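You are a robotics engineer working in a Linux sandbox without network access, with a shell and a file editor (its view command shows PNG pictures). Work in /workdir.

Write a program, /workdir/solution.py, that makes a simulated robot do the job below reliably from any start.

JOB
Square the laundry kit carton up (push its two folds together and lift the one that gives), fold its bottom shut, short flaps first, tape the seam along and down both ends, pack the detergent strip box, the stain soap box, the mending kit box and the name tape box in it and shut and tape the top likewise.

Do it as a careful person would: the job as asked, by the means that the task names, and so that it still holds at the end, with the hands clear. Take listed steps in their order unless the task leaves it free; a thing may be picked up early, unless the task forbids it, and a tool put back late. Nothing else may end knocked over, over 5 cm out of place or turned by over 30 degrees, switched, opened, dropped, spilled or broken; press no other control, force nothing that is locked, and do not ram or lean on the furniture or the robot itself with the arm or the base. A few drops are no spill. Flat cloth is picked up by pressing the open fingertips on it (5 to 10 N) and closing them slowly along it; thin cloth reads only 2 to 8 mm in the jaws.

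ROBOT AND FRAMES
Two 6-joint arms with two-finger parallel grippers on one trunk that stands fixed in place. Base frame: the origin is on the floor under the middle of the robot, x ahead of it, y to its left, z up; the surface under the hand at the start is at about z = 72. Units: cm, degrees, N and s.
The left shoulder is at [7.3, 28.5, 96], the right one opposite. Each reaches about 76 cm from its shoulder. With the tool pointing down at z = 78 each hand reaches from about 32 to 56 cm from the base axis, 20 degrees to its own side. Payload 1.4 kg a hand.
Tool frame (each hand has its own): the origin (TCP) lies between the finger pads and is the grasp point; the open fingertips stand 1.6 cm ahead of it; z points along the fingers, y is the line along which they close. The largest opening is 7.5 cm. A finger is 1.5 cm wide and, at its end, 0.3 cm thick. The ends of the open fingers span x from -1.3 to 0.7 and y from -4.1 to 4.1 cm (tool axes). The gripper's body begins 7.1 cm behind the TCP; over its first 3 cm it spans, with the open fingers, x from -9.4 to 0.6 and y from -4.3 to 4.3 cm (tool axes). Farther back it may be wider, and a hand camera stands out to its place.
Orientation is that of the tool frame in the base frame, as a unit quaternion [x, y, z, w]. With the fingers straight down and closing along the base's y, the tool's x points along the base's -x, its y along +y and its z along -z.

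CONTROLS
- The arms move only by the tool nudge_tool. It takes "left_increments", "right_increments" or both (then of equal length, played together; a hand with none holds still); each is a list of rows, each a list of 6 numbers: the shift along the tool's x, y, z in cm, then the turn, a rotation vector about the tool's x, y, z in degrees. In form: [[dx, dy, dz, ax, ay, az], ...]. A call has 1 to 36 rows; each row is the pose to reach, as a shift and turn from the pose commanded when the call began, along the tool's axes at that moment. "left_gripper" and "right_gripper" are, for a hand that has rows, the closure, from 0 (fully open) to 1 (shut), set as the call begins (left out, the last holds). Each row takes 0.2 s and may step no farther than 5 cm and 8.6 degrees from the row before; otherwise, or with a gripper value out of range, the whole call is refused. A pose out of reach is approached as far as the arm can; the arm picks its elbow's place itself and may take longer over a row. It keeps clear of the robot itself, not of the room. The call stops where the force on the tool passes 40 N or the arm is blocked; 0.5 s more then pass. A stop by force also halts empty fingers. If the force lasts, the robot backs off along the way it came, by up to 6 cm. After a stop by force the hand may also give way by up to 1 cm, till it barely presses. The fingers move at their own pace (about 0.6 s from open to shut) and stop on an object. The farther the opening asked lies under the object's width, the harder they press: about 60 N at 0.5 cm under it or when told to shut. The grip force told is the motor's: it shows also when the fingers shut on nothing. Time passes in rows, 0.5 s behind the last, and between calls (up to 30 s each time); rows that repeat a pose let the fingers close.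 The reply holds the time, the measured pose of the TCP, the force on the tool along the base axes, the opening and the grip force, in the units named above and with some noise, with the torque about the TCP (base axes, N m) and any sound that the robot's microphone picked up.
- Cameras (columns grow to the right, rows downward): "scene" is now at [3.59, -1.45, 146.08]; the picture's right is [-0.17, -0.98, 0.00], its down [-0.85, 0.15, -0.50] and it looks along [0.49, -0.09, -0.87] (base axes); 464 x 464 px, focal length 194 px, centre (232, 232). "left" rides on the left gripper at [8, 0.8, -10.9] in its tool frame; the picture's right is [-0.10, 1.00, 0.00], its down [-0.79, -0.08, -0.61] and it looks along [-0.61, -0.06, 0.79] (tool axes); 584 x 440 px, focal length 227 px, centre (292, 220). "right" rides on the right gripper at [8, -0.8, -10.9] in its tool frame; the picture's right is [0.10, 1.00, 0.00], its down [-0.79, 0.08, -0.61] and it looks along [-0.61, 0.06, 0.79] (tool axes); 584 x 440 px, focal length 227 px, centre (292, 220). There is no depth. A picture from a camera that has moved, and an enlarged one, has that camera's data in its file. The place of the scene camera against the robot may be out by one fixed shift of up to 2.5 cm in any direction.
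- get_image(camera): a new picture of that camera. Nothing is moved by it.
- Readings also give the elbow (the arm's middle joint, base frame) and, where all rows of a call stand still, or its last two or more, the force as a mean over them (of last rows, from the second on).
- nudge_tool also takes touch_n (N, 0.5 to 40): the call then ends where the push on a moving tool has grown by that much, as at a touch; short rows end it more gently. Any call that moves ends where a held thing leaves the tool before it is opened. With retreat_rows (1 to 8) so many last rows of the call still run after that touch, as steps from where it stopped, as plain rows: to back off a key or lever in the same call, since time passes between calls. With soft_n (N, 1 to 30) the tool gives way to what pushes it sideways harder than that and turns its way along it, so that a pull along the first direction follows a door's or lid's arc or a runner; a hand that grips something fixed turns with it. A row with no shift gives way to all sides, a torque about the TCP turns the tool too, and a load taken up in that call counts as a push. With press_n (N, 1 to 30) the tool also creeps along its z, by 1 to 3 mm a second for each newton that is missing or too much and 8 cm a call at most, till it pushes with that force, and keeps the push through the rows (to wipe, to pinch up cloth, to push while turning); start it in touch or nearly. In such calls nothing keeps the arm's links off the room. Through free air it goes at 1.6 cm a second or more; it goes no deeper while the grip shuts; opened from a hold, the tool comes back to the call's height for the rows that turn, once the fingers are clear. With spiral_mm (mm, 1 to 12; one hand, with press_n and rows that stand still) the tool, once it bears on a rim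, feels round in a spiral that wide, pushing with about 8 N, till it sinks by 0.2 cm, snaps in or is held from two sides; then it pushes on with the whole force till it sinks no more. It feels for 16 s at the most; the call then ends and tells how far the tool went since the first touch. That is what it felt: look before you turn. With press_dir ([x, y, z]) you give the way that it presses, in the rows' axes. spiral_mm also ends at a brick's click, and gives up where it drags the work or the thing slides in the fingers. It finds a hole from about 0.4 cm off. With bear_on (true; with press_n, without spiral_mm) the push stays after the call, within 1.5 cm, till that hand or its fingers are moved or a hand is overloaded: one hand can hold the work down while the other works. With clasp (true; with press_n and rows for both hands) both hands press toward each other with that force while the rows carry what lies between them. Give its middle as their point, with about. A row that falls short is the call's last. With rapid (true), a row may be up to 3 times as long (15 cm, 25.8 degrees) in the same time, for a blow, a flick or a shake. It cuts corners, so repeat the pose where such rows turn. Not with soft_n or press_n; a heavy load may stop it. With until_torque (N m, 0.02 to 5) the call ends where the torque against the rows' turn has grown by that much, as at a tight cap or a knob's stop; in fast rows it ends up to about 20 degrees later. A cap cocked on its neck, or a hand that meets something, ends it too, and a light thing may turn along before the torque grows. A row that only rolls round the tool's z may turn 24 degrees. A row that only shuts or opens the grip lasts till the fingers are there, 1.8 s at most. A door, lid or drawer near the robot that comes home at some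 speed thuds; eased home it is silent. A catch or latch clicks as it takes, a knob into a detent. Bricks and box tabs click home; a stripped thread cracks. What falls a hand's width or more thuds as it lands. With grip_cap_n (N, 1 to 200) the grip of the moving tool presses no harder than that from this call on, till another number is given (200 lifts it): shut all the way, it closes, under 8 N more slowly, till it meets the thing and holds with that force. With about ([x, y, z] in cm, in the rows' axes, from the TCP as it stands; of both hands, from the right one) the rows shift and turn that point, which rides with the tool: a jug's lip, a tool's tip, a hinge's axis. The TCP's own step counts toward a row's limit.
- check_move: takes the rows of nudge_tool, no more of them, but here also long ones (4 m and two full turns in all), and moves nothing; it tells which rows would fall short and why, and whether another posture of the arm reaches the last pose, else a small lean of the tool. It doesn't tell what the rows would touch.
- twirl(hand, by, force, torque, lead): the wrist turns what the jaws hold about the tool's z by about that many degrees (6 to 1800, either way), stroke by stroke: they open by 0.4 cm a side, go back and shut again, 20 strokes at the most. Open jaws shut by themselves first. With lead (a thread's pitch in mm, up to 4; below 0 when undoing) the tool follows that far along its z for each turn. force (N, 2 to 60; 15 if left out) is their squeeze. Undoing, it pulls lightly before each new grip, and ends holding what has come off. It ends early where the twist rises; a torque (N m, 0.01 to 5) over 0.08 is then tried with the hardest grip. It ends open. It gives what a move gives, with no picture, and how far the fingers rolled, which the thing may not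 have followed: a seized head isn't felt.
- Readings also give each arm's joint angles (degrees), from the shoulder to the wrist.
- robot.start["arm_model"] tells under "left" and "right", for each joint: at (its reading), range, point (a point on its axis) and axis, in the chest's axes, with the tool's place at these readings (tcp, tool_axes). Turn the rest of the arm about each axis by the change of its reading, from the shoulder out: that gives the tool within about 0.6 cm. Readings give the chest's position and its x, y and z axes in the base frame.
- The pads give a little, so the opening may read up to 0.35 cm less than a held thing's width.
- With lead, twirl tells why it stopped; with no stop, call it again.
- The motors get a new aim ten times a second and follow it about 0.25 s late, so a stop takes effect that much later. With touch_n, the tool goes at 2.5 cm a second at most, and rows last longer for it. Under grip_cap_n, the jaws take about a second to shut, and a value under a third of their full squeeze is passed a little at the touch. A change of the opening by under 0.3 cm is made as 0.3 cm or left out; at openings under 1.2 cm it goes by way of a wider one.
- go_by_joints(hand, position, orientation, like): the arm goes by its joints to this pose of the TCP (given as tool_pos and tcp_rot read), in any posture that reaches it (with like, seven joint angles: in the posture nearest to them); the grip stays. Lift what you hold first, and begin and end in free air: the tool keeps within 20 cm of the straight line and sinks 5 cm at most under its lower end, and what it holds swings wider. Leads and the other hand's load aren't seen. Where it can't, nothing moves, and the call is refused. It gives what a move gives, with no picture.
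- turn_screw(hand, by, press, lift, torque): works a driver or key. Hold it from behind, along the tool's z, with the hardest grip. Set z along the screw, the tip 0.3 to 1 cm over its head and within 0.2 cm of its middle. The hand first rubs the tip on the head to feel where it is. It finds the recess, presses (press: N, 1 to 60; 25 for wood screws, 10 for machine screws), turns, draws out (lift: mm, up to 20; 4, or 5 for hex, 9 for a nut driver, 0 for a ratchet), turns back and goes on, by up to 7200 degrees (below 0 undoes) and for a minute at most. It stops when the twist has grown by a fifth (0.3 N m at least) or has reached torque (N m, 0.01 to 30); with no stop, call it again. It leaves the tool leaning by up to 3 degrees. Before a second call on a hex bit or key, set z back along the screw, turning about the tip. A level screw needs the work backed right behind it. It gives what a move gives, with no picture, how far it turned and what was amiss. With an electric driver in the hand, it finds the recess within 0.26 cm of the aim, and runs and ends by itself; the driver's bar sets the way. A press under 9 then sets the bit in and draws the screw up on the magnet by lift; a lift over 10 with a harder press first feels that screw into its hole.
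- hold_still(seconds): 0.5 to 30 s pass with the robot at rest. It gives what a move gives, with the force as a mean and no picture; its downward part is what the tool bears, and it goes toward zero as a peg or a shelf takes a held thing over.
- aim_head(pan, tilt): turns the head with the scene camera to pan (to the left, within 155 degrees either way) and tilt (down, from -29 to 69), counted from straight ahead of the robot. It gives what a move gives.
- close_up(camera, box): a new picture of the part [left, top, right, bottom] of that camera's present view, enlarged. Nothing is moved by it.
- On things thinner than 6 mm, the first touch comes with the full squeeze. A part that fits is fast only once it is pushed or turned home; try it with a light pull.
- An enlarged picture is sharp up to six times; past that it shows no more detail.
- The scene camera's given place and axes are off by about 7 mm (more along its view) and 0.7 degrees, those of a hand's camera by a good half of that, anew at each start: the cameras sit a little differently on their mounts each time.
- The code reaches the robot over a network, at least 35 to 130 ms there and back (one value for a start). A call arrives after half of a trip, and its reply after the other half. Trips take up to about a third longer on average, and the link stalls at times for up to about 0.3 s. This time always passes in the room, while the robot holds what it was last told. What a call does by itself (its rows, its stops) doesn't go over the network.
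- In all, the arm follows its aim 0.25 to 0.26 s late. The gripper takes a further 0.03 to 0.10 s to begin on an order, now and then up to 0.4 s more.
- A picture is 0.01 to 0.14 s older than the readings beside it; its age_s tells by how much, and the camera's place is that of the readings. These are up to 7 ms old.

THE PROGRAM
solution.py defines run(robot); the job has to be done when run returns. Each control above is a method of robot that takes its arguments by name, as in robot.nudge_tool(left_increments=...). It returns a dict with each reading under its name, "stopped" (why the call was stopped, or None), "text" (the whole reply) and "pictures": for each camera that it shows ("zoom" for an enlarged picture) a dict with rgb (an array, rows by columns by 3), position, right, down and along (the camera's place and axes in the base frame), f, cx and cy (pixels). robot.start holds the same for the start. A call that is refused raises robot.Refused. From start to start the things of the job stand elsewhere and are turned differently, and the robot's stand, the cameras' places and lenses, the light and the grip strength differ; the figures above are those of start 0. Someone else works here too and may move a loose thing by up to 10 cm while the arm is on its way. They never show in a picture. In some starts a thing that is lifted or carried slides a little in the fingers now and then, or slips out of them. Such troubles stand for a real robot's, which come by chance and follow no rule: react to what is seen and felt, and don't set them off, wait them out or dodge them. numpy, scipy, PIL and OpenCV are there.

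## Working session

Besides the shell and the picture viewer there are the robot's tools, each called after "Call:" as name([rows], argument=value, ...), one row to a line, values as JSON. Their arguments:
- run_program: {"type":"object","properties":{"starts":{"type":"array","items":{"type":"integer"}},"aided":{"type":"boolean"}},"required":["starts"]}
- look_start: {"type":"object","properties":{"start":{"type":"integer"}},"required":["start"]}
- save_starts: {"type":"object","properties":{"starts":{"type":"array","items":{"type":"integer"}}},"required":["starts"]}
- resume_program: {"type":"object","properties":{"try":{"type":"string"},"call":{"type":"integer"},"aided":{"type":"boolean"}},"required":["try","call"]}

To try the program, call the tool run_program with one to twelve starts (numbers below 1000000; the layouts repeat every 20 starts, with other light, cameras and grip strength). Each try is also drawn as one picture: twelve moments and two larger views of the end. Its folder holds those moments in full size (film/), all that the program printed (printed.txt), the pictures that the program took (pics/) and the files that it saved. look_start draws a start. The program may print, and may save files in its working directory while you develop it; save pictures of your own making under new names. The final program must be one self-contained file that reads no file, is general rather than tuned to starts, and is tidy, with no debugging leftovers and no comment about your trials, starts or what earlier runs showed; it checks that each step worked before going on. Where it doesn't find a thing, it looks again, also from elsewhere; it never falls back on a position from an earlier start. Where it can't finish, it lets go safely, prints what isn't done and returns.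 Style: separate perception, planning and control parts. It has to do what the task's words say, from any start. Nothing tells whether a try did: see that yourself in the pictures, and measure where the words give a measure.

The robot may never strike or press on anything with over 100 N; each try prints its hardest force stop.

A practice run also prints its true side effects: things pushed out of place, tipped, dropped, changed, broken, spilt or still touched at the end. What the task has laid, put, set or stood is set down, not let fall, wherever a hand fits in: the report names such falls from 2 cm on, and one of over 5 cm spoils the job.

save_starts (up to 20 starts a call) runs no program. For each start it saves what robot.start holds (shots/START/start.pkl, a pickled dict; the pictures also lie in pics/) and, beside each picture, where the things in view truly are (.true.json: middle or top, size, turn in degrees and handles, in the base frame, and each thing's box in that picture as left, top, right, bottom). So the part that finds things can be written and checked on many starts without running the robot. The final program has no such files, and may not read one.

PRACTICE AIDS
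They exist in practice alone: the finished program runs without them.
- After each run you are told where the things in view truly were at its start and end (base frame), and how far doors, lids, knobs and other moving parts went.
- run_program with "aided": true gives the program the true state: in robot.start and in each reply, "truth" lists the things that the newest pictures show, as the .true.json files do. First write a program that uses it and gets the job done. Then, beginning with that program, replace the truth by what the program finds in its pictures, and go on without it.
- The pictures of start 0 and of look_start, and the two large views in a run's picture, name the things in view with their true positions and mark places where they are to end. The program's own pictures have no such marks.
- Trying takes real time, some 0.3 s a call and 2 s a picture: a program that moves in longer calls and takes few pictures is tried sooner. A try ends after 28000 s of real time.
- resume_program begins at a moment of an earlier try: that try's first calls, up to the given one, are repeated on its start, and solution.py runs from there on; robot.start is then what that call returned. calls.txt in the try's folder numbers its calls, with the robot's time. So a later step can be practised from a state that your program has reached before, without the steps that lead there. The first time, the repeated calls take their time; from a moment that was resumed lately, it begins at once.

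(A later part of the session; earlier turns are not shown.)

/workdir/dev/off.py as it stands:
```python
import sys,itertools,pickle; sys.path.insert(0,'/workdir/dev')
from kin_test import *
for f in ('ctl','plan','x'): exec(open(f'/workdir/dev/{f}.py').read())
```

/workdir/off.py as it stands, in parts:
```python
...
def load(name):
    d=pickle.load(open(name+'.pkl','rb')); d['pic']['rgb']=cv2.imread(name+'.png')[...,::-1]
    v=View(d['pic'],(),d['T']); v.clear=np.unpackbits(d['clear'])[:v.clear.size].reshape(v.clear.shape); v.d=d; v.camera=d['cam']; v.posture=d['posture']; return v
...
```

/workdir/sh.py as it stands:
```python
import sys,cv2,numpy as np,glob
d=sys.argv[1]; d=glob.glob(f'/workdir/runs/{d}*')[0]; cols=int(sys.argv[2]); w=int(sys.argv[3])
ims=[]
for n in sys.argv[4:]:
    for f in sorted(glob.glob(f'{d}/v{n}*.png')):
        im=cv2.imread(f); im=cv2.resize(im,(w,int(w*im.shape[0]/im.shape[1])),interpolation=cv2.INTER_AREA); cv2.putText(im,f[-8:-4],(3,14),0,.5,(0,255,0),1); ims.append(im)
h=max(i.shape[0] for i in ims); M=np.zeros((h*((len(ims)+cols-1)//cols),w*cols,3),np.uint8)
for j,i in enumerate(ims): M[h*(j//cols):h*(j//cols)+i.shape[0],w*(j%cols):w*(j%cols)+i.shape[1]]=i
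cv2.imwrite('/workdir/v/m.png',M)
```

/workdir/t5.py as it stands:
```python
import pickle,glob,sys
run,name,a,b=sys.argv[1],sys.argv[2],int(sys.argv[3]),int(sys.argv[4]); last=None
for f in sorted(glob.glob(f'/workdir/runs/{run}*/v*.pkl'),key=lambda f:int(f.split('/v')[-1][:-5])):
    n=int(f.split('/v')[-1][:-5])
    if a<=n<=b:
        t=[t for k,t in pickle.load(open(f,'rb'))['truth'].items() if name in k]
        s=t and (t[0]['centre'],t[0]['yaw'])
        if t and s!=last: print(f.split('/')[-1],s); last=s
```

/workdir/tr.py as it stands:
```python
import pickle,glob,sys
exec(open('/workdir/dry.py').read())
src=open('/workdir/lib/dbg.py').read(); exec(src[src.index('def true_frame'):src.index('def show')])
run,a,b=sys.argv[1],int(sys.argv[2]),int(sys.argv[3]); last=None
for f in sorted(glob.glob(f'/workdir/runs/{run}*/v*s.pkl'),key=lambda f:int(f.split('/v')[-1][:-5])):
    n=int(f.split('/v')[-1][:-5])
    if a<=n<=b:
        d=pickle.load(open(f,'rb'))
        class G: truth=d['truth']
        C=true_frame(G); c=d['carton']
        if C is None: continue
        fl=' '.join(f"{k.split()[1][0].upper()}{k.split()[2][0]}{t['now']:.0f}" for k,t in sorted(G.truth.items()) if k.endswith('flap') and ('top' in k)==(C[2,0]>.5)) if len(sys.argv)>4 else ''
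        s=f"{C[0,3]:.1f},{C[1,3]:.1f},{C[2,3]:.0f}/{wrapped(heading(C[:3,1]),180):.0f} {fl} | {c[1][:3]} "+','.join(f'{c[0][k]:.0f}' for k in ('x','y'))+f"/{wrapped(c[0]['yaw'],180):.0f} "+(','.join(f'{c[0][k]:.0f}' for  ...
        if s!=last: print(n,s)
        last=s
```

```bash
cd /workdir && grep -v "^  stroke\|^\[\|^  pinch\|^  push\|^  pair\|^  confirm\|^  width" runs/139_start30/log.txt | cut -c1-130 | sed -n '1,400p' | awk 'NR>12' | head -150
```

```text
  bring [-4.1  5.7  0. ] 26 (np.float64(2.004196875069808), (0, 10, 13), (-25, -7))
#108 241s clear_ | 32,-21/71 2,0,0,0,0 
  folds 2.0 (0, 10, 13) (-25, -7)
#141 326s square 36,-14,81/71 | 37,-14/70 91,0,0,0,0 
  stand right 2.4 [ 3. 35. -1. 44.] [-72.  35. -17.] -0.2
#160 370s stand 34,-16,86/20 Bb=-12 Lw=90 | 34,-17/18 90,0,0,0,0 
  shorts [ 3. -1.  3.] [-5.  1. -0.] -5.0 None
#271 611s <lambd 34,-16,86/-17 Bb=54 Fb=54 Lb=102 Rb=100 | 34,-16/-18 90,90,50,90,54 
  tape 35 -17 -58 3.3 [ 26. -45.  43.   0.   0.]
  gun (0, 0, 1) [ 11. -53. -45.   0.   0.] 0.6 0 [ 26. -45.  43.   0.   0.] [0 0 1]
  fit tape g 0.43 2 (0, 0, -1)
  fit tape g 0.39 2 (0.375, -0.927, 0)
  fit tape g 0.45 2 (0.115, 0.993, 0)
  fit tape g 0.31 2 (-0.76, -0.65, 0)
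  fit tape g 0.38 4 (0, 0, -1)
  fit tape g 0.4 4 (0, 0, -1)
  fit tape g 0.39 4 (0, 0, -1)
  fit tape g 0.38 4 (0, 0, -1)
  fit tape g 0.38 4 (0.375, -0.927, 0)
  fit tape g 0.48 4 (0.115, 0.993, 0)
  fit tape g 0.42 4 (-0.76, -0.65, 0)
  fit tape g 0.4 4 (0.115, 0.993, 0)
  fit tape g 0.37 4 (-0.76, -0.65, 0)
  gun (0, 0, -1) [  10.  -61. -136.    0.    0.] 0.4 0 [  7. -51. 135.   0.   0.] [ 0.36 -0.9  -0.24]
#307 R p=12.4,-63.1,83.2 c=12.4,-63.1,83.2 F=-1,2,6 w=2.18 Bb=53 Fb=53 Lb=102 Rb=100  STOP in row 30 (right hand): the force on th
#316 R p=15.7,-59.2,77.0 c=15.7,-59.2,77.0 F=-0,-0,-1 w=5.59  STOP ow 3: the arm would meet the robot's body; short by 1.6 cm and 
  fit tape g 0.47 2 (0.375, -0.927, 0)
  fit tape g 0.46 2 (0.375, -0.927, 0)
  fit tape g 0.45 2 (0.375, -0.927, 0)
  fit tape g 0.46 2 (0.375, -0.927, 0)
  fit tape g 0.48 2 (0, 0, -1)
  fit tape g 0.48 2 (0, 0, -1)
  fit tape g 0.43 2 (0, 0, -1)
  fit tape g 0.51 2 (0, 0, -1)
  fit tape g 0.48 2 (0.115, 0.993, 0)
  fit tape g 0.54 2 (0.115, 0.993, 0)
  fit tape g 0.53 2 (0.115, 0.993, 0)
  fit tape g 0.38 2 (-0.76, -0.65, 0)
  fit tape g 0.34 2 (-0.76, -0.65, 0)
  fit tape g 0.33 2 (-0.76, -0.65, 0)
  fit tape g 0.44 2 (-0.76, -0.65, 0)
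  gun (0.375, -0.927, 0) [ 26. -62.  -8.   0.   0.] 2.0 0 [ 20. -51. 195.   0.   0.] [ 0.25 -0.62  0.74]
  fit tape g 0.47 2 (0.375, -0.927, 0)
  fit tape g 0.5 2 (0.115, 0.993, 0)
  fit tape g 0.37 2 (-0.76, -0.65, 0)
  fit tape g 0.35 4 (0, 0, -1)
  fit tape g 0.41 4 (0.375, -0.927, 0)
  fit tape g 0.5 4 (0.115, 0.993, 0)
  fit tape g 0.3 4 (-0.76, -0.65, 0)
  gun (0, 0, 1) [ 19. -49. 190.   0.   0.] 1.8 0 [ 26. -45.  43.   0.   0.] [0 0 1]
  fit tape g 0.46 2 (0, 0, -1)
  fit tape g 0.45 2 (0, 0, -1)
  fit tape g 0.43 2 (0, 0, -1)
  fit tape g 0.42 2 (0, 0, -1)
  fit tape g 0.45 2 (0.375, -0.927, 0)
  fit tape g 0.51 2 (0.115, 0.993, 0)
  fit tape g 0.35 2 (-0.76, -0.65, 0)
  fit tape g 0.43 4 (0, 0, -1)
  fit tape g 0.36 4 (0.375, -0.927, 0)
  fit tape g 0.41 4 (0.115, 0.993, 0)
  fit tape g 0.28 4 (-0.76, -0.65, 0)
  fit tape g 0.45 4 (0, 0, -1)
  fit tape g 0.35 4 (0.375, -0.927, 0)
  fit tape g 0.4 4 (0.115, 0.993, 0)
  fit tape g 0.3 4 (-0.76, -0.65, 0)
  hold [-1. -0.  8.]
  fit tape g 0.48 2 (0, 0, -1)
  fit tape g 0.45 2 (0.375, -0.927, 0)
  fit tape g 0.48 2 (0.115, 0.993, 0)
  fit tape g 0.33 2 (-0.76, -0.65, 0)
  fit tape g 0.43 4 (0, 0, -1)
  fit tape g 0.33 4 (0.375, -0.927, 0)
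  fit tape g 0.4 4 (0.115, 0.993, 0)
  fit tape g 0.27 4 (-0.76, -0.65, 0)
  fit tape g 0.46 4 (0, 0, -1)
  fit tape g 0.33 4 (0.375, -0.927, 0)
  fit tape g 0.4 4 (0.115, 0.993, 0)
  fit tape g 0.29 4 (-0.76, -0.65, 0)
  edge -1.8 [12.14 -1.01] ['rip']
  edge -1.2 [11.78 -0.61] ['rip']
  edge -0.7 [11.43 -0.17] ['rip']
  edge -0.1 [10.41  0.15] ['rip']
  lid [ 3.1  -0.01] ['rip', 'rip, rip, rip, rip']
the tape does not lie as it should; trying again
  hold [-4.  8. 18.]
  fit tape g 0.46 2 (0, 0, -1)
  fit tape g 0.44 2 (0, 0, -1)
  fit tape g 0.43 2 (0, 0, -1)
  fit tape g 0.39 2 (0, 0, -1)
  fit tape g 0.46 2 (0.375, -0.927, 0)
  fit tape g 0.51 2 (0.115, 0.993, 0)
  fit tape g 0.41 2 (-0.76, -0.65, 0)
  fit tape g 0.42 4 (0, 0, -1)
  fit tape g 0.35 4 (0.375, -0.927, 0)
  fit tape g 0.41 4 (0.115, 0.993, 0)
  fit tape g 0.27 4 (-0.76, -0.65, 0)
  fit tape g 0.43 4 (0, 0, -1)
  fit tape g 0.31 4 (0.375, -0.927, 0)
  fit tape g 0.4 4 (0.115, 0.993, 0)
  fit tape g 0.29 4 (-0.76, -0.65, 0)
  edge -1.8 [12.8  -1.12] ['rip']
  edge -1.2 [12.46 -0.64] ['rip']
  edge -0.7 [12.02 -0.19] ['rip']
  edge -0.1 [10.86  0.15] ['rip']
  lid [ 3.82 -0.06] ['rip', 'rip, rip, rip, rip']
the tape does not lie as it should; trying again
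  hold [-4.  7. 17.]
  fit tape g 0.39 2 (0, 0, -1)
  fit tape g 0.4 2 (0.375, -0.927, 0)
  fit tape g 0.42 2 (0.115, 0.993, 0)
  fit tape g 0.34 2 (-0.76, -0.65, 0)
  fit tape g 0.43 4 (0, 0, -1)
  fit tape g 0.32 4 (0.375, -0.927, 0)
  fit tape g 0.4 4 (0.115, 0.993, 0)
  fit tape g 0.35 4 (-0.76, -0.65, 0)
  fit tape g 0.45 4 (0, 0, -1)
  fit tape g 0.31 4 (0.375, -0.927, 0)
  fit tape g 0.41 4 (0.115, 0.993, 0)
  fit tape g 0.32 4 (-0.76, -0.65, 0)
  edge -1.8 [12.61 -1.09] ['rip']
  edge -1.2 [12.22 -0.65] ['rip']
  edge -0.7 [11.66 -0.08] ['rip']
  edge -0.1 [10.78  0.14] ['rip']
  lid [ 3.66 -0.04] ['rip', 'rip, rip, rip']
  taped 9 9
#545 1382s tape_e 35,-19,86/-56 Bb=91 Fb=91 | 35,-19/-57 90,90,90,90,90 rip snap
  hold [-4.  7. 16.]
  fit tape g 0.39 2 (0, 0, -1)
  fit tape g 0.36 2 (0.375, -0.927, 0)
  fit tape g 0.34 2 (0.115, 0.993, 0)
  fit tape g 0.33 2 (-0.76, -0.65, 0)
  fit tape g 0.4 4 (0, 0, -1)
  fit tape g 0.28 4 (0.375, -0.927, 0)
  fit tape g 0.39 4 (0.115, 0.993, 0)
  fit tape g 0.34 4 (-0.76, -0.65, 0)
  fit tape g 0.45 4 (0, 0, -1)
  fit tape g 0.32 4 (0.375, -0.927, 0)
  fit tape g 0.41 4 (0.115, 0.993, 0)
  fit tape g 0.31 4 (-0.76, -0.65, 0)
  edge -1.8 [12.23 -1.08] ['rip']
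  edge -1.2 [11.88 -0.59] ['rip']
  edge -0.7 [11.52 -0.09] ['rip']
  edge -0.1 [10.32  0.21] ['rip']
  lid [3.45 0.01] ['rip', 'rip', 'rip, rip, rip']
the tape does not lie as it should; trying again
  hold [-6.  8. 19.]
  fit tape g 0.4 2 (0, 0, -1)
  fit tape g 0.36 2 (0.375, -0.927, 0)
  fit tape g 0.41 2 (0.115, 0.993, 0)
  fit tape g 0.32 2 (-0.76, -0.65, 0)
```

```bash
cd /workdir && cat > t4.py <<'EOF'
import glob,cv2,numpy as np,pickle
def cur(rgb):
    rgb=cv2.GaussianBlur(rgb.astype(np.float32),(0,0),0.8)+1; top=rgb.max(-1)
    grey=rgb[(rgb.min(-1)>0.75*top)&(top>35)&(top<245)]
    return (np.median(grey/grey.mean(1,keepdims=True),0) if len(grey)>500 else np.ones(3)),len(grey)
def grip(rgb):
    p=rgb[265:345,170:410].reshape(-1,3).astype(float)+1; p=p[(p.max(1)>15)&(p.max(1)<np.percentile(p.max(1),80))]
    m=p.sum(0); return m/m.mean(),p.mean()
rows=[]
for s in list(range(40))+[41,42,43,44,46,47]:
    out=f'{s:2d}'
    bad=False
    for c in ('left','right','scene'):
        rgb=pickle.load(open(f'shots/{s}/start.pkl','rb'))['pictures'][c]['rgb'] if s<40 else cv2.imread(f'runs/139_start{s}/v000{c[0]}.png')[...,::-1]
        a,n=cur(np.array(rgb)); out+=f' | {a[0]/a[1]:.2f} {a[2]/a[1]:.2f} {n//1000:3d}k'
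        if c!='scene':
            b,v=grip(np.array(rgb)); out+=f' g {b[0]/b[1]:.2f} {b[2]/b[1]:.2f} {v:2.0f}'; bad|=max(abs(b[0]/b[1]-1),abs(b[2]/b[1]-1))>0.15
        else: bad|=max(abs(a[0]/a[1]-1),abs(a[2]/a[1]-1))>0.08
    if bad or s in (21,30,31): print(out)
EOF
python3 t4.py; python3 sh.py 139_start30 4 400 000s 000l 000r $(ls runs/139_start30/v4[0-9][0-9]*.png | sed 's/.*\/v//; s/.png//' | sed -n '1,5p' | tr '\n' ' ')
```

```text
 2 | 1.01 1.00 120k g 1.12 0.85 56 | 0.96 1.03 120k g 1.09 0.85 71 | 0.97 1.01 128k
 3 | 1.01 0.96 134k g 1.06 0.87 54 | 1.01 0.95 114k g 1.14 0.80 64 | 0.92 0.99 135k
 5 | 1.04 0.97 124k g 1.14 0.80 70 | 1.06 0.95 122k g 1.17 0.85 46 | 1.09 0.94 120k
 7 | 1.06 0.95 130k g 1.21 0.80 40 | 1.02 0.95 118k g 1.18 0.78 57 | 1.00 0.96 118k
 8 | 0.96 1.02 164k g 0.97 0.97 56 | 0.97 1.03 122k g 1.12 0.83 75 | 0.98 0.99 109k
11 | 1.08 0.93  84k g 1.22 0.77 64 | 1.00 0.96 115k g 1.16 0.78 61 | 1.02 0.94 132k
12 | 1.08 0.97 121k g 1.15 0.88 56 | 1.02 1.01 128k g 1.16 0.85 63 | 1.04 1.01 150k
13 | 1.03 0.97 128k g 1.13 0.82 58 | 1.00 0.98 117k g 1.12 0.84 61 | 1.00 1.01 177k
16 | 1.00 0.97 140k g 1.11 0.83 53 | 1.02 0.96 121k g 1.15 0.78 74 | 1.01 0.95 139k
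17 | 1.02 1.01 160k g 1.10 0.91 61 | 0.99 1.02 129k g 1.14 0.83 83 | 1.01 1.03 150k
18 | 1.01 1.02 108k g 1.13 0.86 64 | 1.00 1.00 113k g 1.14 0.83 58 | 1.03 1.01 115k
19 | 1.02 1.01 147k g 1.12 0.88 49 | 1.04 0.99 113k g 1.17 0.83 51 | 1.00 1.02 128k
21 | 1.03 0.97 121k g 1.13 0.85 58 | 0.98 0.98 117k g 1.11 0.82 71 | 1.01 0.99 136k
22 | 1.02 0.98  99k g 1.13 0.84 80 | 1.01 1.03 130k g 1.16 0.86 66 | 1.06 1.01 146k
23 | 1.04 0.95 118k g 1.16 0.78 67 | 1.04 0.95 111k g 1.18 0.79 59 | 1.06 0.97  98k
24 | 0.97 0.98 126k g 1.05 0.84 73 | 1.01 0.96 124k g 1.08 0.88 54 | 1.05 0.92 102k
25 | 1.00 0.97 127k g 1.08 0.83 58 | 1.02 0.99 119k g 1.16 0.82 64 | 1.00 0.96 109k
26 | 1.10 0.92  99k g 1.25 0.74 64 | 0.99 0.98 111k g 1.23 0.73 48 | 1.01 0.98 132k
27 | 1.00 0.99 138k g 1.11 0.85 64 | 0.99 1.00 117k g 1.15 0.81 51 | 1.01 0.97 132k
28 | 1.02 0.97 121k g 1.06 0.90 46 | 1.01 0.98 116k g 1.16 0.80 64 | 1.05 0.95 103k
30 | 1.05 0.92 137k g 1.11 0.79 36 | 1.03 0.95 123k g 1.12 0.82 47 | 1.03 0.95 134k
31 | 1.06 0.94 118k g 1.17 0.81 49 | 1.06 0.96  92k g 1.23 0.78 70 | 1.03 0.97  97k
32 | 1.03 0.97 113k g 1.15 0.78 61 | 1.05 0.95 115k g 1.24 0.75 64 | 1.03 0.94 155k
33 | 1.03 0.98 121k g 1.15 0.81 55 | 1.02 0.99 112k g 1.14 0.84 67 | 1.03 0.99 180k
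34 | 1.01 0.96 133k g 1.02 0.89 53 | 1.03 0.94 108k g 1.13 0.79 69 | 1.02 0.94 114k
35 | 1.03 0.97 125k g 1.09 0.88 49 | 1.04 0.98 115k g 1.19 0.80 61 | 1.04 1.01 155k
37 | 1.04 0.97 149k g 1.13 0.84 50 | 1.02 0.98 118k g 1.23 0.75 57 | 1.06 0.97 129k
38 | 1.06 0.96 126k g 1.18 0.79 53 | 1.01 0.99 116k g 1.17 0.79 79 | 1.00 1.00 125k
39 | 1.06 0.95 141k g 1.23 0.81 53 | 1.02 1.01 120k g 1.16 0.83 69 | 0.98 1.03 127k
41 | 1.04 0.99 123k g 1.19 0.83 61 | 1.03 1.00 110k g 1.17 0.83 65 | 1.04 1.02 149k
42 | 1.05 1.04   3k g 1.48 0.71 48 | 0.98 1.01 136k g 1.09 0.88 58 | 1.04 0.97 130k
43 | 0.99 0.98 126k g 1.09 0.81 63 | 0.99 0.99 115k g 1.09 0.83 90 | 1.01 0.98 149k
44 | 1.02 0.93 113k g 1.13 0.77 72 | 1.05 0.96 131k g 1.15 0.80 68 | 1.05 0.91  90k
47 | 1.04 0.94 127k g 1.16 0.82 49 | 1.03 0.96 116k g 1.22 0.77 56 | 1.08 0.94 117k
```

View /workdir/v/m.png

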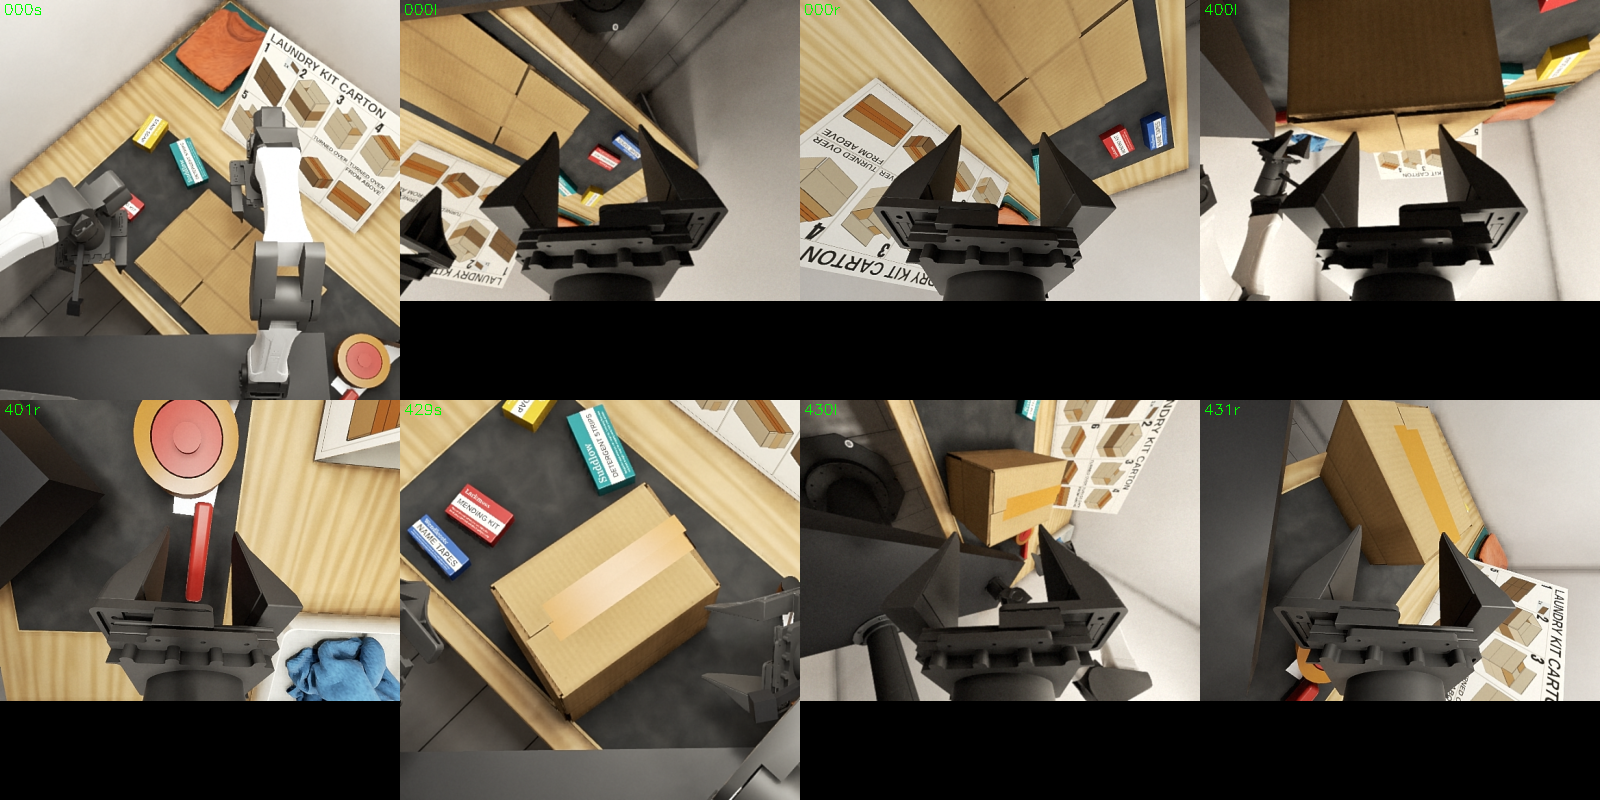

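```bash
cd /workdir && grep -A2 "shove [sdmn]" runs/139_start29/log.txt | grep -v "^--\|^  confirm\|^  stroke" | cut -c1-100 | head -36; echo; grep -A2 "shove [sdmn]" runs/139_start30/log.txt | grep -v "^--\|^  confirm\|^  stroke" | cut -c1-100 | head -12; sed -n '/def tape_end/,$p' lib/j_tape.py; sed -n '/def fit_gun/,/def hold_on/p' lib/j_tape.py
```

```text
  shove stain left 2.1 [-3.6  2.6  0. ] 6 [-74.  55. -29.] 28.2 24.6
  shove stain right 2.4 [-3.6  2.6  0. ] 6 [68. 55. 23.] 27.6 23.9
  shove stain right 2.2 [-3.6  2.6  0. ] 6 [68. 55. 23.] 28.5 24.9
  shove stain left 2.5 [-3.   2.6  0. ] 6 [ 60.  55. -30.] 28.8 25.5
[-0.1  0.  -0.1] [ 0.  1. -1.]
    def tape_end(self, spot, yaw, rack):
        """Turn one end of the carton away from the robot and tape the seam from there."""
        self.move_gun(rack)
        if self.laid is None:
            self.shift_to(spot['x'], spot['y'], yaw)
            self.lay_strip(rack)
        views = self.find_carton(self.carton, 4, 10)
        whole, self.laid = self.laid is not None and gap(self.laid, self.carton.foot)[0] < 3, None
        for name in ('long+', 'long-'):
            self.carton = scan(self.carton, name, (90, 55), views)
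        if not whole or min(self.carton['long+'], self.carton['long-']) < 90 or not self.shows_tape(views):
            raise Upset('the tape does not lie as it should')
    def fit_gun(self, guess, views, span, turn):
        """The gun near a guess and the quality of the fit, which is poor if it would lie within the carton."""
        others = self.loose([self.gun])
        gun, rating = fitted(guess, views, span, turn, others)
        if np.any(np.abs(apply(inv(self.board.foot), gun.corners())[:, :2]) > (19, 46)) and rating < 0.7:
            gun, rating = max((fitted(gun.changed(pitch=pitch), views, 2, 8, others, pitch=4, rise=1) for pitch in (0, 7, -7)), key=lambda fit: fit[1])
        return gun, rating * (0.5 if Block(*self.carton.bounds()).distance(gun.balls()) < -3 else 1)

    def find_gun(self):
        """Find the gun near where it was last known, however it has come to rest."""
        views = []
        for attempt in range(6):
            last, (T, half) = self.gun, self.gun.bounds()
            points = apply(T, CORNERS * (half + np.array([2, 3, 0]) * (1 + 2 * attempt)))
            taken = [view.posture for view in views if view.camera == 'right']
            fresh = self.look_from('right', points, unlike=taken, near=22 + 3 * attempt, far=38 + 4 * attempt), self.overview(points, 12)
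            views = views[-2:] + [view for view in fresh if view is not None]
            fits = [self.fit_gun(Gun(last['x'], last['y'], last['yaw'], last.up), views, 12, 30)]
            if fits[0][1] < 0.7:
                fits += [self.fit_gun(Gun(last['x'], last['y'], 0, up), views, 20 + 5 * attempt, 180) for up in Gun.STANCES]
            found, rating = max(fits, key=lambda fit: fit[1])
            if rating > 0.42:
                self.gun = found
            again = attempt > 1 and rating > 0.42 and np.less(gap(found.frame, last.frame), (1.5, 10)).all()
            if again or rating > 0.7 - 0.05 * attempt:
                return
        raise Failed('the tape gun is not found')

    def jaws(self, gun, hold):
        """How wide the fingers open for a hold on the handle or across the roll, and how wide they read on it."""
        return (OPEN, 5.2) if hold[0, 3] > -5 else (6.0, 3.4 if gun.on_edge else 2.2)

    def take_gun(self, hold, tilt=0.0):
        arm, T, (opening, width) = self.right, self.reaching(self.gun, hold, tilt), self.jaws(self.gun, hold)
        self.go('right', shifted(T, 8 * Z), opening)
        self.confirm(self.gun)
        self.servo(right=shifted(T, (6.5 if opening == OPEN else 3) * Z), tries=1, speed=10)
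        self.servo(right=T, tries=2, speed=6)
        self.move(right=arm.aim, grip={'right': 0.0}, hold=4)
        print('  width', arm.width, arm.force.round())
        if not -0.6 < arm.width - width < 1.1 or arm.pose[2, 3] > T[2, 3] + 2:
            self.release('right', opening, shifted(T, 9 * Z))
            raise Upset('the tape gun was not gripped')
        arm.held, arm.hold, arm.load, self.gun = self.gun, hold, placed(inv(hold), Gun.BALLS + [0, 0, 0, 0.7]), None
        self.move(right=[self.bearing(shifted(T @ inv(hold), up * Z), hold) for up in (1, 5 + 0.1 * abs(tilt))], speed=6)

    def release(self, side, opening, way):
        arm = self.arms[side]
        arm.held, arm.load = None, None
        self.move(**{side: arm.aim}, grip={side: opening}, grip_cap_n=200, hold=3)
        self.move(**{side: way}, speed=10)

    def lay_gun(self, gun):
        """Set the gun down; one that is set down on a slant settles in the stance that it leans to."""
        hold, T = self.right.hold, gun.frame
        self.go('right', self.bearing(shifted(T, 6 * Z), hold), speed=15)
        self.move(right=self.bearing(shifted(T, 2.5 * Z), hold), speed=8)
        self.servo(right=shifted(T @ hold, 1.5 * Z), tries=1, speed=6)
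        self.move(right=[self.bearing(T, hold), T @ hold], speed=2, hold=1, touch_n=16)
        self.gun = Gun(gun['x'], gun['y'], gun['yaw'], max(Gun.STANCES, key=lambda up: np.dot(up, gun.up)))
        opening = self.jaws(gun, hold)[0]
        out = self.right.aim @ pose(p=-(9 if opening == OPEN else 4.5) * Z)
        self.release('right', opening if opening == OPEN else 5.6, [out, shifted(out, 5 * Z)])

    def holds(self, gun):
        """The ranked ways (flip, lean, by the roll, tilt) to take the gun where it is."""
        def way(*choice):
            return [shifted(self.reaching(gun, self.hold_on(gun, *choice), choice[3]), up * Z) for up in (0, 8)]

        flips, leans = (0, 180), (10, 25, -5, -20, 40, -35)
        options = [(cost + 0.05 * abs(choice[3]), choice) for cost, choice in variants(flips, leans, [False], (0, 12, -12, 24, -24))
                   if gun.on_edge or choice[0] or choice[1] - abs(choice[3]) / 2 >= -20]
        roll = Cluster(gun.balls()[4:] - [0, 0, 0, 3 if gun.up == Gun.FLAT else 1])
        ranked = self.ranked('right', options, way, 6.0, but=[self.gun], avoid=[roll])
        if gun.on_edge:
            options = [(cost + 1.5, choice) for cost, choice in variants(flips, leans, [True], [0])]
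            ranked += self.ranked('right', options, way, OPEN, but=[self.gun], touch=[Cluster(gun.balls()[:3])])
        return sorted(ranked, key=lambda option: -option[0])

    def plan_move(self, goals):
        """The room left, the best hold and tilt to take the gun with, and the best of some goals (cost, gun) for that hold."""
        plans, untilted = [], {option[2][:3]: option for option in self.holds(self.gun)[::-1]}
        for merit, left, choice, _ in untilted.values():
            hold = self.hold_on(self.gun, *choice)
            put = self.ranked('right', [(cost, (goal, goal.frame)) for cost, goal in goals], lambda _, T: [T @ hold, shifted(T @ hold, 6 * Z)],
                              self.jaws(self.gun, hold)[0] - 1, but=[self.gun], load=placed(inv(hold), Gun.BALLS))[0]
            plans.append((min(merit, put[0]) + 0.3 * (merit + put[0]), min(left, put[1]), (hold, choice[3]), put[2][0]))
        return max(plans, key=lambda plan: plan[0])[1:]

    def plan_righting(self):
        """A move that rolls the gun about its length, toward lying on its plate."""
        toward, rolls = (Gun.ON_BACK, (82, 76)) if self.gun.up == Gun.FLIPPED else (Gun.FLAT, (66, 56, 48))
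        middle = apply(self.board.foot, [2, -28, 0])
        return self.plan_move([(0.5 * i + 0.08 * math.dist(middle, spot.foot[:3, 3]), spot) for i, roll in enumerate(rolls) for spot in
                               self.gun_spots(range(0, 360, 30), np.multiply(self.gun.up, cos(roll)) + np.multiply(toward, sin(roll)))])

    def topple(self, thing, half, height, cost):
        """Push a thing that stands on edge over with a fingertip, at some height; `cost` rates its own y (1) or the opposite way."""
        def way(toward, yaw, lean):
            R, ahead = tool_down(yaw, lean), thing.foot[:3, 1] * toward
            start = thing.foot[:3, 3] + height * Z - ahead * (half + bulge(R, ahead, 2.0))
            return [tip_at(R, start + ahead * along + up * Z) for along, up in ((-2, 6), (-2, 0), (2.8 + 0.55 * height, 0), (2.8 + 0.55 * height, 6))]

        costs = {toward: cost(toward) for toward in (1, -1)}
        options = [(price + costs[choice[0]], choice) for price, choice in variants(costs, (0, 30, -30, 60, -60, -90), (15, 0, 30, 45, 55))]
        side, (_, left, choice, _) = max(((side, self.ranked(side, options, way, but=[thing])[0]) for side in self.arms), key=lambda plan: plan[1][0])
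        print('  topple', side, round(left, 1), choice, costs)
        if left < -1.0:
            raise Stuck(f'the {thing.name} is out of reach')
        self.go(side, way(*choice)[0], 0.0)
        self.move(**{side: way(*choice)[1:3]}, speed=4, hold=3)
        self.move(**{side: way(*choice)[3]}, speed=8)

    def topple_gun(self):
        """Tip the gun over to the side where it stays on the board and can be taken."""
        def cost(toward):
            T = turned(self.gun.frame, self.gun.foot[:3, 0], -90 * toward, apply(self.gun.foot, [0, 2.6 * toward, 0]))
            fallen = Gun(*apply(T, Gun.MIDDLE * Z)[:2], heading(T[:3, 0]), Gun.FLAT if T[2, 2] > 0 else Gun.FLIPPED)
            free = min(obstacle.distance(fallen.balls()) for obstacle in self.obstacles([self.gun]))
            beyond = (np.abs(apply(inv(self.board.foot), fallen.foot[:3, 3])[:2]) - (16, 44)).max()
            return 1.5 * (fallen.up == Gun.FLIPPED) + np.clip([-self.holds(fallen)[0][1], -free, beyond], 0, 6).sum()

        self.topple(self.gun, 2.9, 9.0, cost)

    def shove_gun(self):
        """Push the gun toward where the right hand can take it."""
        def cost(gun):
            ends = apply(gun.frame, [Gun.HANDLE - 5 * X, Gun.MIDDLE * Z])
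            off_board = np.maximum(np.abs(apply(inv(self.board.foot), ends)[:, :2]) - (9, 38), 0).sum()
            off_reach = np.maximum(np.abs(np.linalg.norm(ends[:, :2] - self.right.kin.base, axis=1) - 34) - 8, 0).sum()
            return off_board + 0.6 * off_reach + 0.5 * self.crowding(gun, [Block(T, half + 5) for T, half in [self.carton.bounds()]])

        self.gun = self.shove(self.gun, cost, (3, 6))

    def plan_toward(self, goal):
        """A move of the gun to a goal or, failing that, to where it comes nearer to it."""
        if self.gun.up != Gun.FLAT:
            return self.plan_righting()
        plan = self.plan_move([(0.0, goal)])
        if plan[0] < -0.5:
            return self.plan_move([(np.dot(gap(spot.foot, goal.foot), (0.05, 0.02)), spot) for spot in self.gun_spots(range(0, 360, 30))])
        return plan

    def move_gun(self, goal, askew=12.0):
        """Bring the gun to a place, and see that it lies there on its plate."""
        for moves in range(14):
            distance, angle = gap(self.gun.frame, goal.frame)
            if distance < 2.8 and angle < askew:
                return
            if not moves:
                self.find_gun()
            left, hold, place = self.plan_toward(goal)
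            if left < -0.5:
                self.margin = -3.5
                left, hold, place = self.plan_toward(goal)
            print('  gun', self.gun.up, np.round(list(self.gun.values.values())), round(left, 1), hold[1], np.round(list(place.values.values())), np.round(place.up, 2))
            try:
                if left < -0.5:
                    self.topple_gun() if self.gun.on_edge else self.shove_gun()
            except Stuck:
                if left < -3.0:
                    raise
                left = 0.0
            if left >= -0.5:
                self.take_gun(*hold)
                self.lay_gun(place)
            self.margin = 0.0
            self.find_gun()
        raise Failed('the tape gun does not get to its place')


class Taping(Handling):
    """Working the tape gun with the right hand while the left one holds the flaps down."""
    WORKING = pose(tool_down(180, -25), [-10, -2.6, 2.3])  # the hold to tape with
    # The roller's way: how far along the seam and how high over the lid, the gun's slope, and the push along and up in N.
    STRIP = ((17.8, -3.5, 83, 0, 0), (16, -5, 84, 0, 0), (12.6, -5, 84, -5, 0), (12.6, -2.8, 82, -4, 1), (12.6, 1, 79, -2.2, 1),
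             (10.7, 1.25, 76, -1, -7), (8, 1.25, 72, -1.5, -8), (4.5, 1.25, 67, -1, -8), (-5, 1.25, 55, -1.5, -8), (-5, 14, 55, 0, 0))
    laid = None

    @staticmethod
    def gun_on(S, along, up, slope, aside=0.0):
        """The gun's pose with its roller at a place over the seam S."""
        u, v = cos(slope) * X - sin(slope) * Z, sin(slope) * X + cos(slope) * Z
        return S @ tip_at(np.column_stack([u, v, np.cross(u, v)]), [along, aside, PLY + up], Gun.ROLLER)

    def holding(self, S, yaw, lean, up=0.5, force=0.0, along=-7.0):
        return self.left.kin.straining(S @ tip_at(tool_down(yaw, lean), [along, 0, up]), -force * Z)

    def taping_room(self, carton):
        """The room left when this carton is taped, and the left hand's turn and lean for it."""
        S, load = self.seam(carton), placed(inv(self.WORKING), Gun.BALLS)
        limits = dict(but=[self.carton, self.gun], touch=[Block(*carton.changed(**dict.fromkeys(Carton.UPPER, 90)).bounds())])
        _, right, _, q = self.ranked('right', variants(), lambda: [self.gun_on(S, *step[:3]) @ self.WORKING for step in self.STRIP],
                                     load=load, **limits)[0]
        _, left, choice, _ = self.ranked('left', variants((0, 10, -10), (45, 55, 35)), lambda *c: [self.holding(S, *c, 1.5), self.holding(S, *c, 7, 0, -11)],
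                                         OPEN, avoid=[Cluster(self.right.kin.balls(q[7], 2.3, load))], **limits)[0]
        return min(left, right), choice

    def taping_spot(self):
        """The carton where it is best taped: with room to spin it, and turned so that the gun works over the board."""
        middle = self.work_place()
        spots = [self.carton.changed(x=middle[0] + x, y=middle[1] + y, yaw=yaw)
                 for x in (0, -2.5, 2.5) for y in (0, -3, -6, 3) for yaw in (-42, -50, -58, -66)]

        def merit(spot):
            spinning = min(self.clearance(spot.changed(yaw=yaw)) for yaw in range(0, 180, 30))
            far = max(0.0, math.dist(spot.foot[:2, 3], self.left.kin.base) - 54)
            cost = 0.08 * math.dist(middle, spot.foot[:2, 3]) + 0.6 * far + 0.05 * abs(spot['yaw'] + 61)
            return min(self.taping_room(spot)[0], 3.0) + min(spinning, 2.5) - cost

        return max(spots, key=merit)

    def gun_place(self, carton):
        """Where the gun can lie so that the right hand takes it both ways, clear of the spinning carton."""
        spinning = Cluster(np.array([[carton['x'], carton['y'], BOARD_Z + z, 15.0] for z in (0, 8, 16)]))
        options = [(0.01 * (gun['yaw'] - self.board['yaw']) + 0.04 * math.dist(apply(inv(self.board.foot), gun.foot[:3, 3]), (4, -32, 0))
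                    + 0.3 * max(0.0, 5 - spinning.distance(gun.balls())), (gun,))
                   for gun in self.gun_spots(range(0, 100, 8)) if spinning.distance(gun.balls()) > 0]

        def way(gun):
            return [shifted(gun.frame @ hold, up * Z) for hold in (self.hold_on(gun, 0, 10), self.WORKING) for up in (0, 9)]

        return self.plan('right', options, way, opening=5.5, but=[self.gun, self.carton], avoid=[spinning])[0]

    def resting_place(self, home):
        """A place for the gun close to where it lay at first, where the hand has room to let go of it."""
        middle = apply(home.foot, [-3.6, -1, 0])
        places = [(0.06 * abs(turn) + 0.6 * abs(out), shifted(turned(home.foot, Z, turn, middle), out * self.board.foot[:3, 0]))
                  for turn in (0, 8, -8, 14, -14, 19, -19) for out in (0, 1.5)]
        guns = [(cost, Gun(*T[:2, 3], heading(T[:3, 0]))) for cost, T in places]
        return max(guns, key=lambda option: min(self.plan_move([(0.0, option[1])])[0], 3.0) - option[0])[1]

    def lay_strip(self, rack):
        """Lay one strip up the far end wall and along the seam, well past its middle.

        If it came off the roll in one piece, `laid` is where the carton stood for it."""
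        S, (_, choice), off = self.seam(), self.taping_room(self.carton), np.zeros(5)

        def roller(*steps):
            return [self.bearing(self.gun_on(S, *step[:3]), self.WORKING, S[:3, :3] @ (step[3], 0, step[4])) for step in steps + off]

        def rolled():
            return apply(inv(S) @ self.right.pose @ inv(self.WORKING), Gun.ROLLER)[::2] - (0, PLY)

        self.go('left', self.holding(S, *choice, 9), OPEN)
        self.confirm(self.carton)
        self.servo(self.holding(S, *choice, 5.5), tries=1)
        self.move([self.holding(S, *choice, 2), self.holding(S, *choice, 0.5, 7)], speed=4, hold=2)
        print('  hold', self.left.force.round(), end=' ')
        self.move(self.left.kin.straining(self.left.aim, -np.clip(21 - self.left.force[2], 0, 12) * Z), speed=3, hold=2)
        print(self.left.force.round())
        self.left.busy, self.carton = True, self.carton.changed(**dict.fromkeys(Carton.UPPER, 90))
        self.find_gun()
        distance, angle = gap(self.gun.frame, rack.frame)
        if distance > 4.5 or angle > 20:
            raise Upset('the tape gun has been moved')
        self.take_gun(self.WORKING)
        self.go('right', *roller(self.STRIP[0]), speed=15)
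        self.move(right=roller(self.STRIP[1]), speed=8, hold=2)
        self.move(right=roller(self.STRIP[2]), speed=3, hold=2)
        wall, self.heard = rolled()[0], []
        off[0] = np.clip(wall - self.STRIP[2][0], -1.5, 1.5)
        self.move(right=roller(self.STRIP[3]), speed=3)
        for up in np.arange(-1.8, 4, 0.55):  # feel for the edge: a roller that flies over it breaks the tape
            self.move(right=roller((self.STRIP[4][0], up, *self.STRIP[4][2:])), speed=2, hold=1)
            print('  edge', round(up, 1), rolled(), self.heard[-1:])
            if rolled()[0] < wall - 0.9:
                break
        off[1] = np.clip(rolled()[1] - self.STRIP[5][1], -2, 2)
        self.move(right=roller(*self.STRIP[5:8]), speed=3, hold=1)
        print('  lid', rolled(), self.heard)
        whole = 'rip' in str(self.heard) and 'snap' not in str(self.heard) and rolled()[0] < self.STRIP[6][0]
        self.left.busy = False
        self.move([self.holding(S, *choice, 2.5), self.holding(S, *choice, 7, 0, -11)], speed=8)
        self.make_way('left', self.right.kin.balls(self.right.kin.solve(np.array(roller(*self.STRIP[7:]))), 2.3, self.right.load))
        if rolled()[0] < self.STRIP[6][0]:
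            self.move(right=roller(self.STRIP[8]), speed=3, hold=1)
        self.move(right=roller((rolled()[0] - off[0], *self.STRIP[9][1:])), speed=6)
        self.laid = self.carton.foot if whole else None
        self.lay_gun(rack)

    def shows_tape(self, views):
        """Whether tape is seen up to the seam's far end; looks from elsewhere while a part of that is hidden."""
        seen, banded = taped(self.seam(), views)
        for _ in range(2):
            if banded.mean() < 0.85 and not seen.all():
                views = views + self.watch(self.carton, elsewhere=True)
                seen, banded = taped(self.seam(), views)
        print('  taped', seen.sum(), banded.sum())
        return banded.sum() > 0.85 * seen.sum()

    def tape_end(self, spot, yaw, rack):
        """Turn one end of the carton away from the robot and tape the seam from there."""
        self.move_gun(rack)
        if self.laid is None:
            self.shift_to(spot['x'], spot['y'], yaw)
            self.lay_strip(rack)
        views = self.find_carton(self.carton, 4, 10)
        whole, self.laid = self.laid is not None and gap(self.laid, self.carton.foot)[0] < 3, None
        for name in ('long+', 'long-'):
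            self.carton = scan(self.carton, name, (90, 55), views)
        if not whole or min(self.carton['long+'], self.carton['long-']) < 90 or not self.shows_tape(views):
            raise Upset('the tape does not lie as it should')
```

Call:
save_starts(starts=[100,101,102,103,104,105,106,107,108,109,110,111,112,113,114,115,116,117,118,119])

```text
shots/100: start.pkl, pics/000_scene.true.json, pics/000_right.true.json, pics/000_left.true.json
shots/101: start.pkl, pics/000_scene.true.json, pics/000_right.true.json, pics/000_left.true.json
shots/102: start.pkl, pics/000_scene.true.json, pics/000_right.true.json, pics/000_left.true.json
shots/103: start.pkl, pics/000_scene.true.json, pics/000_right.true.json, pics/000_left.true.json
shots/104: start.pkl, pics/000_scene.true.json, pics/000_right.true.json, pics/000_left.true.json
shots/105: start.pkl, pics/000_scene.true.json, pics/000_right.true.json, pics/000_left.true.json
shots/106: start.pkl, pics/000_scene.true.json, pics/000_right.true.json, pics/000_left.true.json
shots/107: start.pkl, pics/000_scene.true.json, pics/000_right.true.json, pics/000_left.true.json
shots/108: start.pkl, pics/000_scene.true.json, pics/000_right.true.json, pics/000_left.true.json
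shots/109: start.pkl, pics/000_scene.true.json, pics/000_right.true.json, pics/000_left.true.json
shots/110: start.pkl, pics/000_scene.true.json, pics/000_right.true.json, pics/000_left.true.json
shots/111: start.pkl, pics/000_scene.true.json, pics/000_right.true.json, pics/000_left.true.json
shots/112: start.pkl, pics/000_scene.true.json, pics/000_right.true.json, pics/000_left.true.json
shots/113: start.pkl, pics/000_scene.true.json, pics/000_right.true.json, pics/000_left.true.json
shots/114: start.pkl, pics/000_scene.true.json, pics/000_right.true.json, pics/000_left.true.json
shots/115: start.pkl, pics/000_scene.true.json, pics/000_right.true.json, pics/000_left.true.json
shots/116: start.pkl, pics/000_scene.true.json, pics/000_right.true.json, pics/000_left.true.json
shots/117: start.pkl, pics/000_scene.true.json, pics/000_right.true.json, pics/000_left.true.json
shots/118: start.pkl, pics/000_scene.true.json, pics/000_right.true.json, pics/000_left.true.json
shots/119: start.pkl, pics/000_scene.true.json, pics/000_right.true.json, pics/000_left.true.json
```

```bash
cd /workdir && sed -n '/pack stain/,/stow/p' runs/139_start29/log.txt | grep -v "^  confirm\|^  stroke" | cut -c1-96 | head -30; python3 t5.py 139_start29 "stain soap box" 560 900 | awk 'NR%2==0' | head -14; python3 tr.py 139_start30 395 480 f | cut -c1-150 | head -14; cat off.py | head -30
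```

```text
  pack stain -99.0 (0, 0, 12, 0)
  relay stain left 4.4 (0, 1.3, 36, 0) [49. -7.  0.]
  fit stain  0.49 2 1
  pack stain 2.3 (0, 0, 12, 0)
  stow [ 0.  12.  18.   2.2] depth -0.0
v671s.pkl ([55.7, 2.4, 74.4], -75.0)
v836s.pkl ([31.1, -29.0, 94.8], -29.0)
v844r.pkl ([29.9, -31.2, 75.0], -32.0)
v893s.pkl ([30.0, -31.3, 75.0], -31.0)
397 34.1,-17.3,86/-56 Bb90 Fb91 Lb102 Rb100 | sti 34,-17/-56 90,90,90,90,90
399 34.1,-17.2,86/-56 Bb90 Fb91 Lb102 Rb100 | sti 34,-17/-56 90,90,90,90,90
429 34.1,-17.2,86/-56 Bb91 Fb91 Lb102 Rb99 | sti 34,-17/-56 90,90,90,90,90
436 34.1,-17.2,86/-56 Bb91 Fb91 Lb102 Rb99 | sti 35,-18/-57 90,90,90,90,55
440 34.1,-17.2,86/-56 Bb91 Fb91 Lb102 Rb99 | sti 35,-17/-57 90,90,90,90,55
448 34.1,-17.4,86/-56 Bb91 Fb91 Lb102 Rb99 | sti 35,-17/-57 90,90,90,90,90
451 34.2,-17.5,86/-56 Bb91 Fb91 Lb102 Rb99 | sti 35,-17/-57 90,90,90,90,90
454 34.3,-17.7,86/-56 Bb90 Fb91 Lb102 Rb99 | sti 35,-17/-57 90,90,90,90,90
456 34.4,-17.8,86/-56 Bb90 Fb91 Lb102 Rb99 | sti 35,-17/-57 90,90,90,90,90
import pickle,sys,glob,json,time,os
for f in ('a_','b_','c_','d_','e_','f_'): exec(open(glob.glob(f'/workdir/lib/{f}*.py')[0]).read())
np.set_printoptions(precision=2,suppress=True,linewidth=170)
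_d=pickle.load(open('/workdir/shots/1/start.pkl','rb'))
K={s:Kinematics(_d['arm_model'][s],np.array(_d['chest position'])) for s in ('left','right')}
def load(name):
    d=pickle.load(open(name+'.pkl','rb')); d['pic']['rgb']=cv2.imread(name+'.png')[...,::-1]
    v=View(d['pic'],(),d['T']); v.clear=np.unpackbits(d['clear'])[:v.clear.size].reshape(v.clear.shape); v.d=d; v.camera=d['cam']; v.posture=d['posture']; return v
def draw(v,shapes,T=None,scale=1):
    im=v.rgb.copy(); im[v.clear==0]=im[v.clear==0]//2+np.array([60,0,60],np.uint8); old=v.T
    im=cv2.resize(im,None,fx=scale,fy=scale,interpolation=cv2.INTER_CUBIC)
    if T is not None: v.T=T
    for i,s in enumerate(shapes):
        l=Outline(s,v,shapes[:i]+shapes[i+1:])
        for p in l.pixels: cv2.circle(im,tuple(int(x) for x in ((p+.5)*scale-.5)*16),20,(0,255,0),-1,cv2.LINE_AA,4)
    v.T=old; return im
def sheet(ims,cols,out='/workdir/v/m.png'):
    h=max(i.shape[0] for i in ims); w=max(i.shape[1] for i in ims); M=np.zeros((h*((len(ims)+cols-1)//cols),w*cols,3),np.uint8)
    for j,i in enumerate(ims): M[h*(j//cols):h*(j//cols)+i.shape[0],w*(j%cols):w*(j%cols)+i.shape[1]]=i
    cv2.imwrite(out,M[...,::-1])
```

Call:
save_starts(starts=[120,121,122,123,124,125,126,127,128,129,130,131,132,133,134,135,136,137,138,139])

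```text
shots/120: start.pkl, pics/000_scene.true.json, pics/000_right.true.json, pics/000_left.true.json
shots/121: start.pkl, pics/000_scene.true.json, pics/000_right.true.json, pics/000_left.true.json
shots/122: start.pkl, pics/000_scene.true.json, pics/000_right.true.json, pics/000_left.true.json
shots/123: start.pkl, pics/000_scene.true.json, pics/000_right.true.json, pics/000_left.true.json
shots/124: start.pkl, pics/000_scene.true.json, pics/000_right.true.json, pics/000_left.true.json
shots/125: start.pkl, pics/000_scene.true.json, pics/000_right.true.json, pics/000_left.true.json
shots/126: start.pkl, pics/000_scene.true.json, pics/000_right.true.json, pics/000_left.true.json
shots/127: start.pkl, pics/000_scene.true.json, pics/000_right.true.json, pics/000_left.true.json
shots/128: start.pkl, pics/000_scene.true.json, pics/000_right.true.json, pics/000_left.true.json
shots/129: start.pkl, pics/000_scene.true.json, pics/000_right.true.json, pics/000_left.true.json
shots/130: start.pkl, pics/000_scene.true.json, pics/000_right.true.json, pics/000_left.true.json
shots/131: start.pkl, pics/000_scene.true.json, pics/000_right.true.json, pics/000_left.true.json
shots/132: start.pkl, pics/000_scene.true.json, pics/000_right.true.json, pics/000_left.true.json
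shots/133: start.pkl, pics/000_scene.true.json, pics/000_right.true.json, pics/000_left.true.json
shots/134: start.pkl, pics/000_scene.true.json, pics/000_right.true.json, pics/000_left.true.json
shots/135: start.pkl, pics/000_scene.true.json, pics/000_right.true.json, pics/000_left.true.json
shots/136: start.pkl, pics/000_scene.true.json, pics/000_right.true.json, pics/000_left.true.json
shots/137: start.pkl, pics/000_scene.true.json, pics/000_right.true.json, pics/000_left.true.json
shots/138: start.pkl, pics/000_scene.true.json, pics/000_right.true.json, pics/000_left.true.json
shots/139: start.pkl, pics/000_scene.true.json, pics/000_right.true.json, pics/000_left.true.json
```

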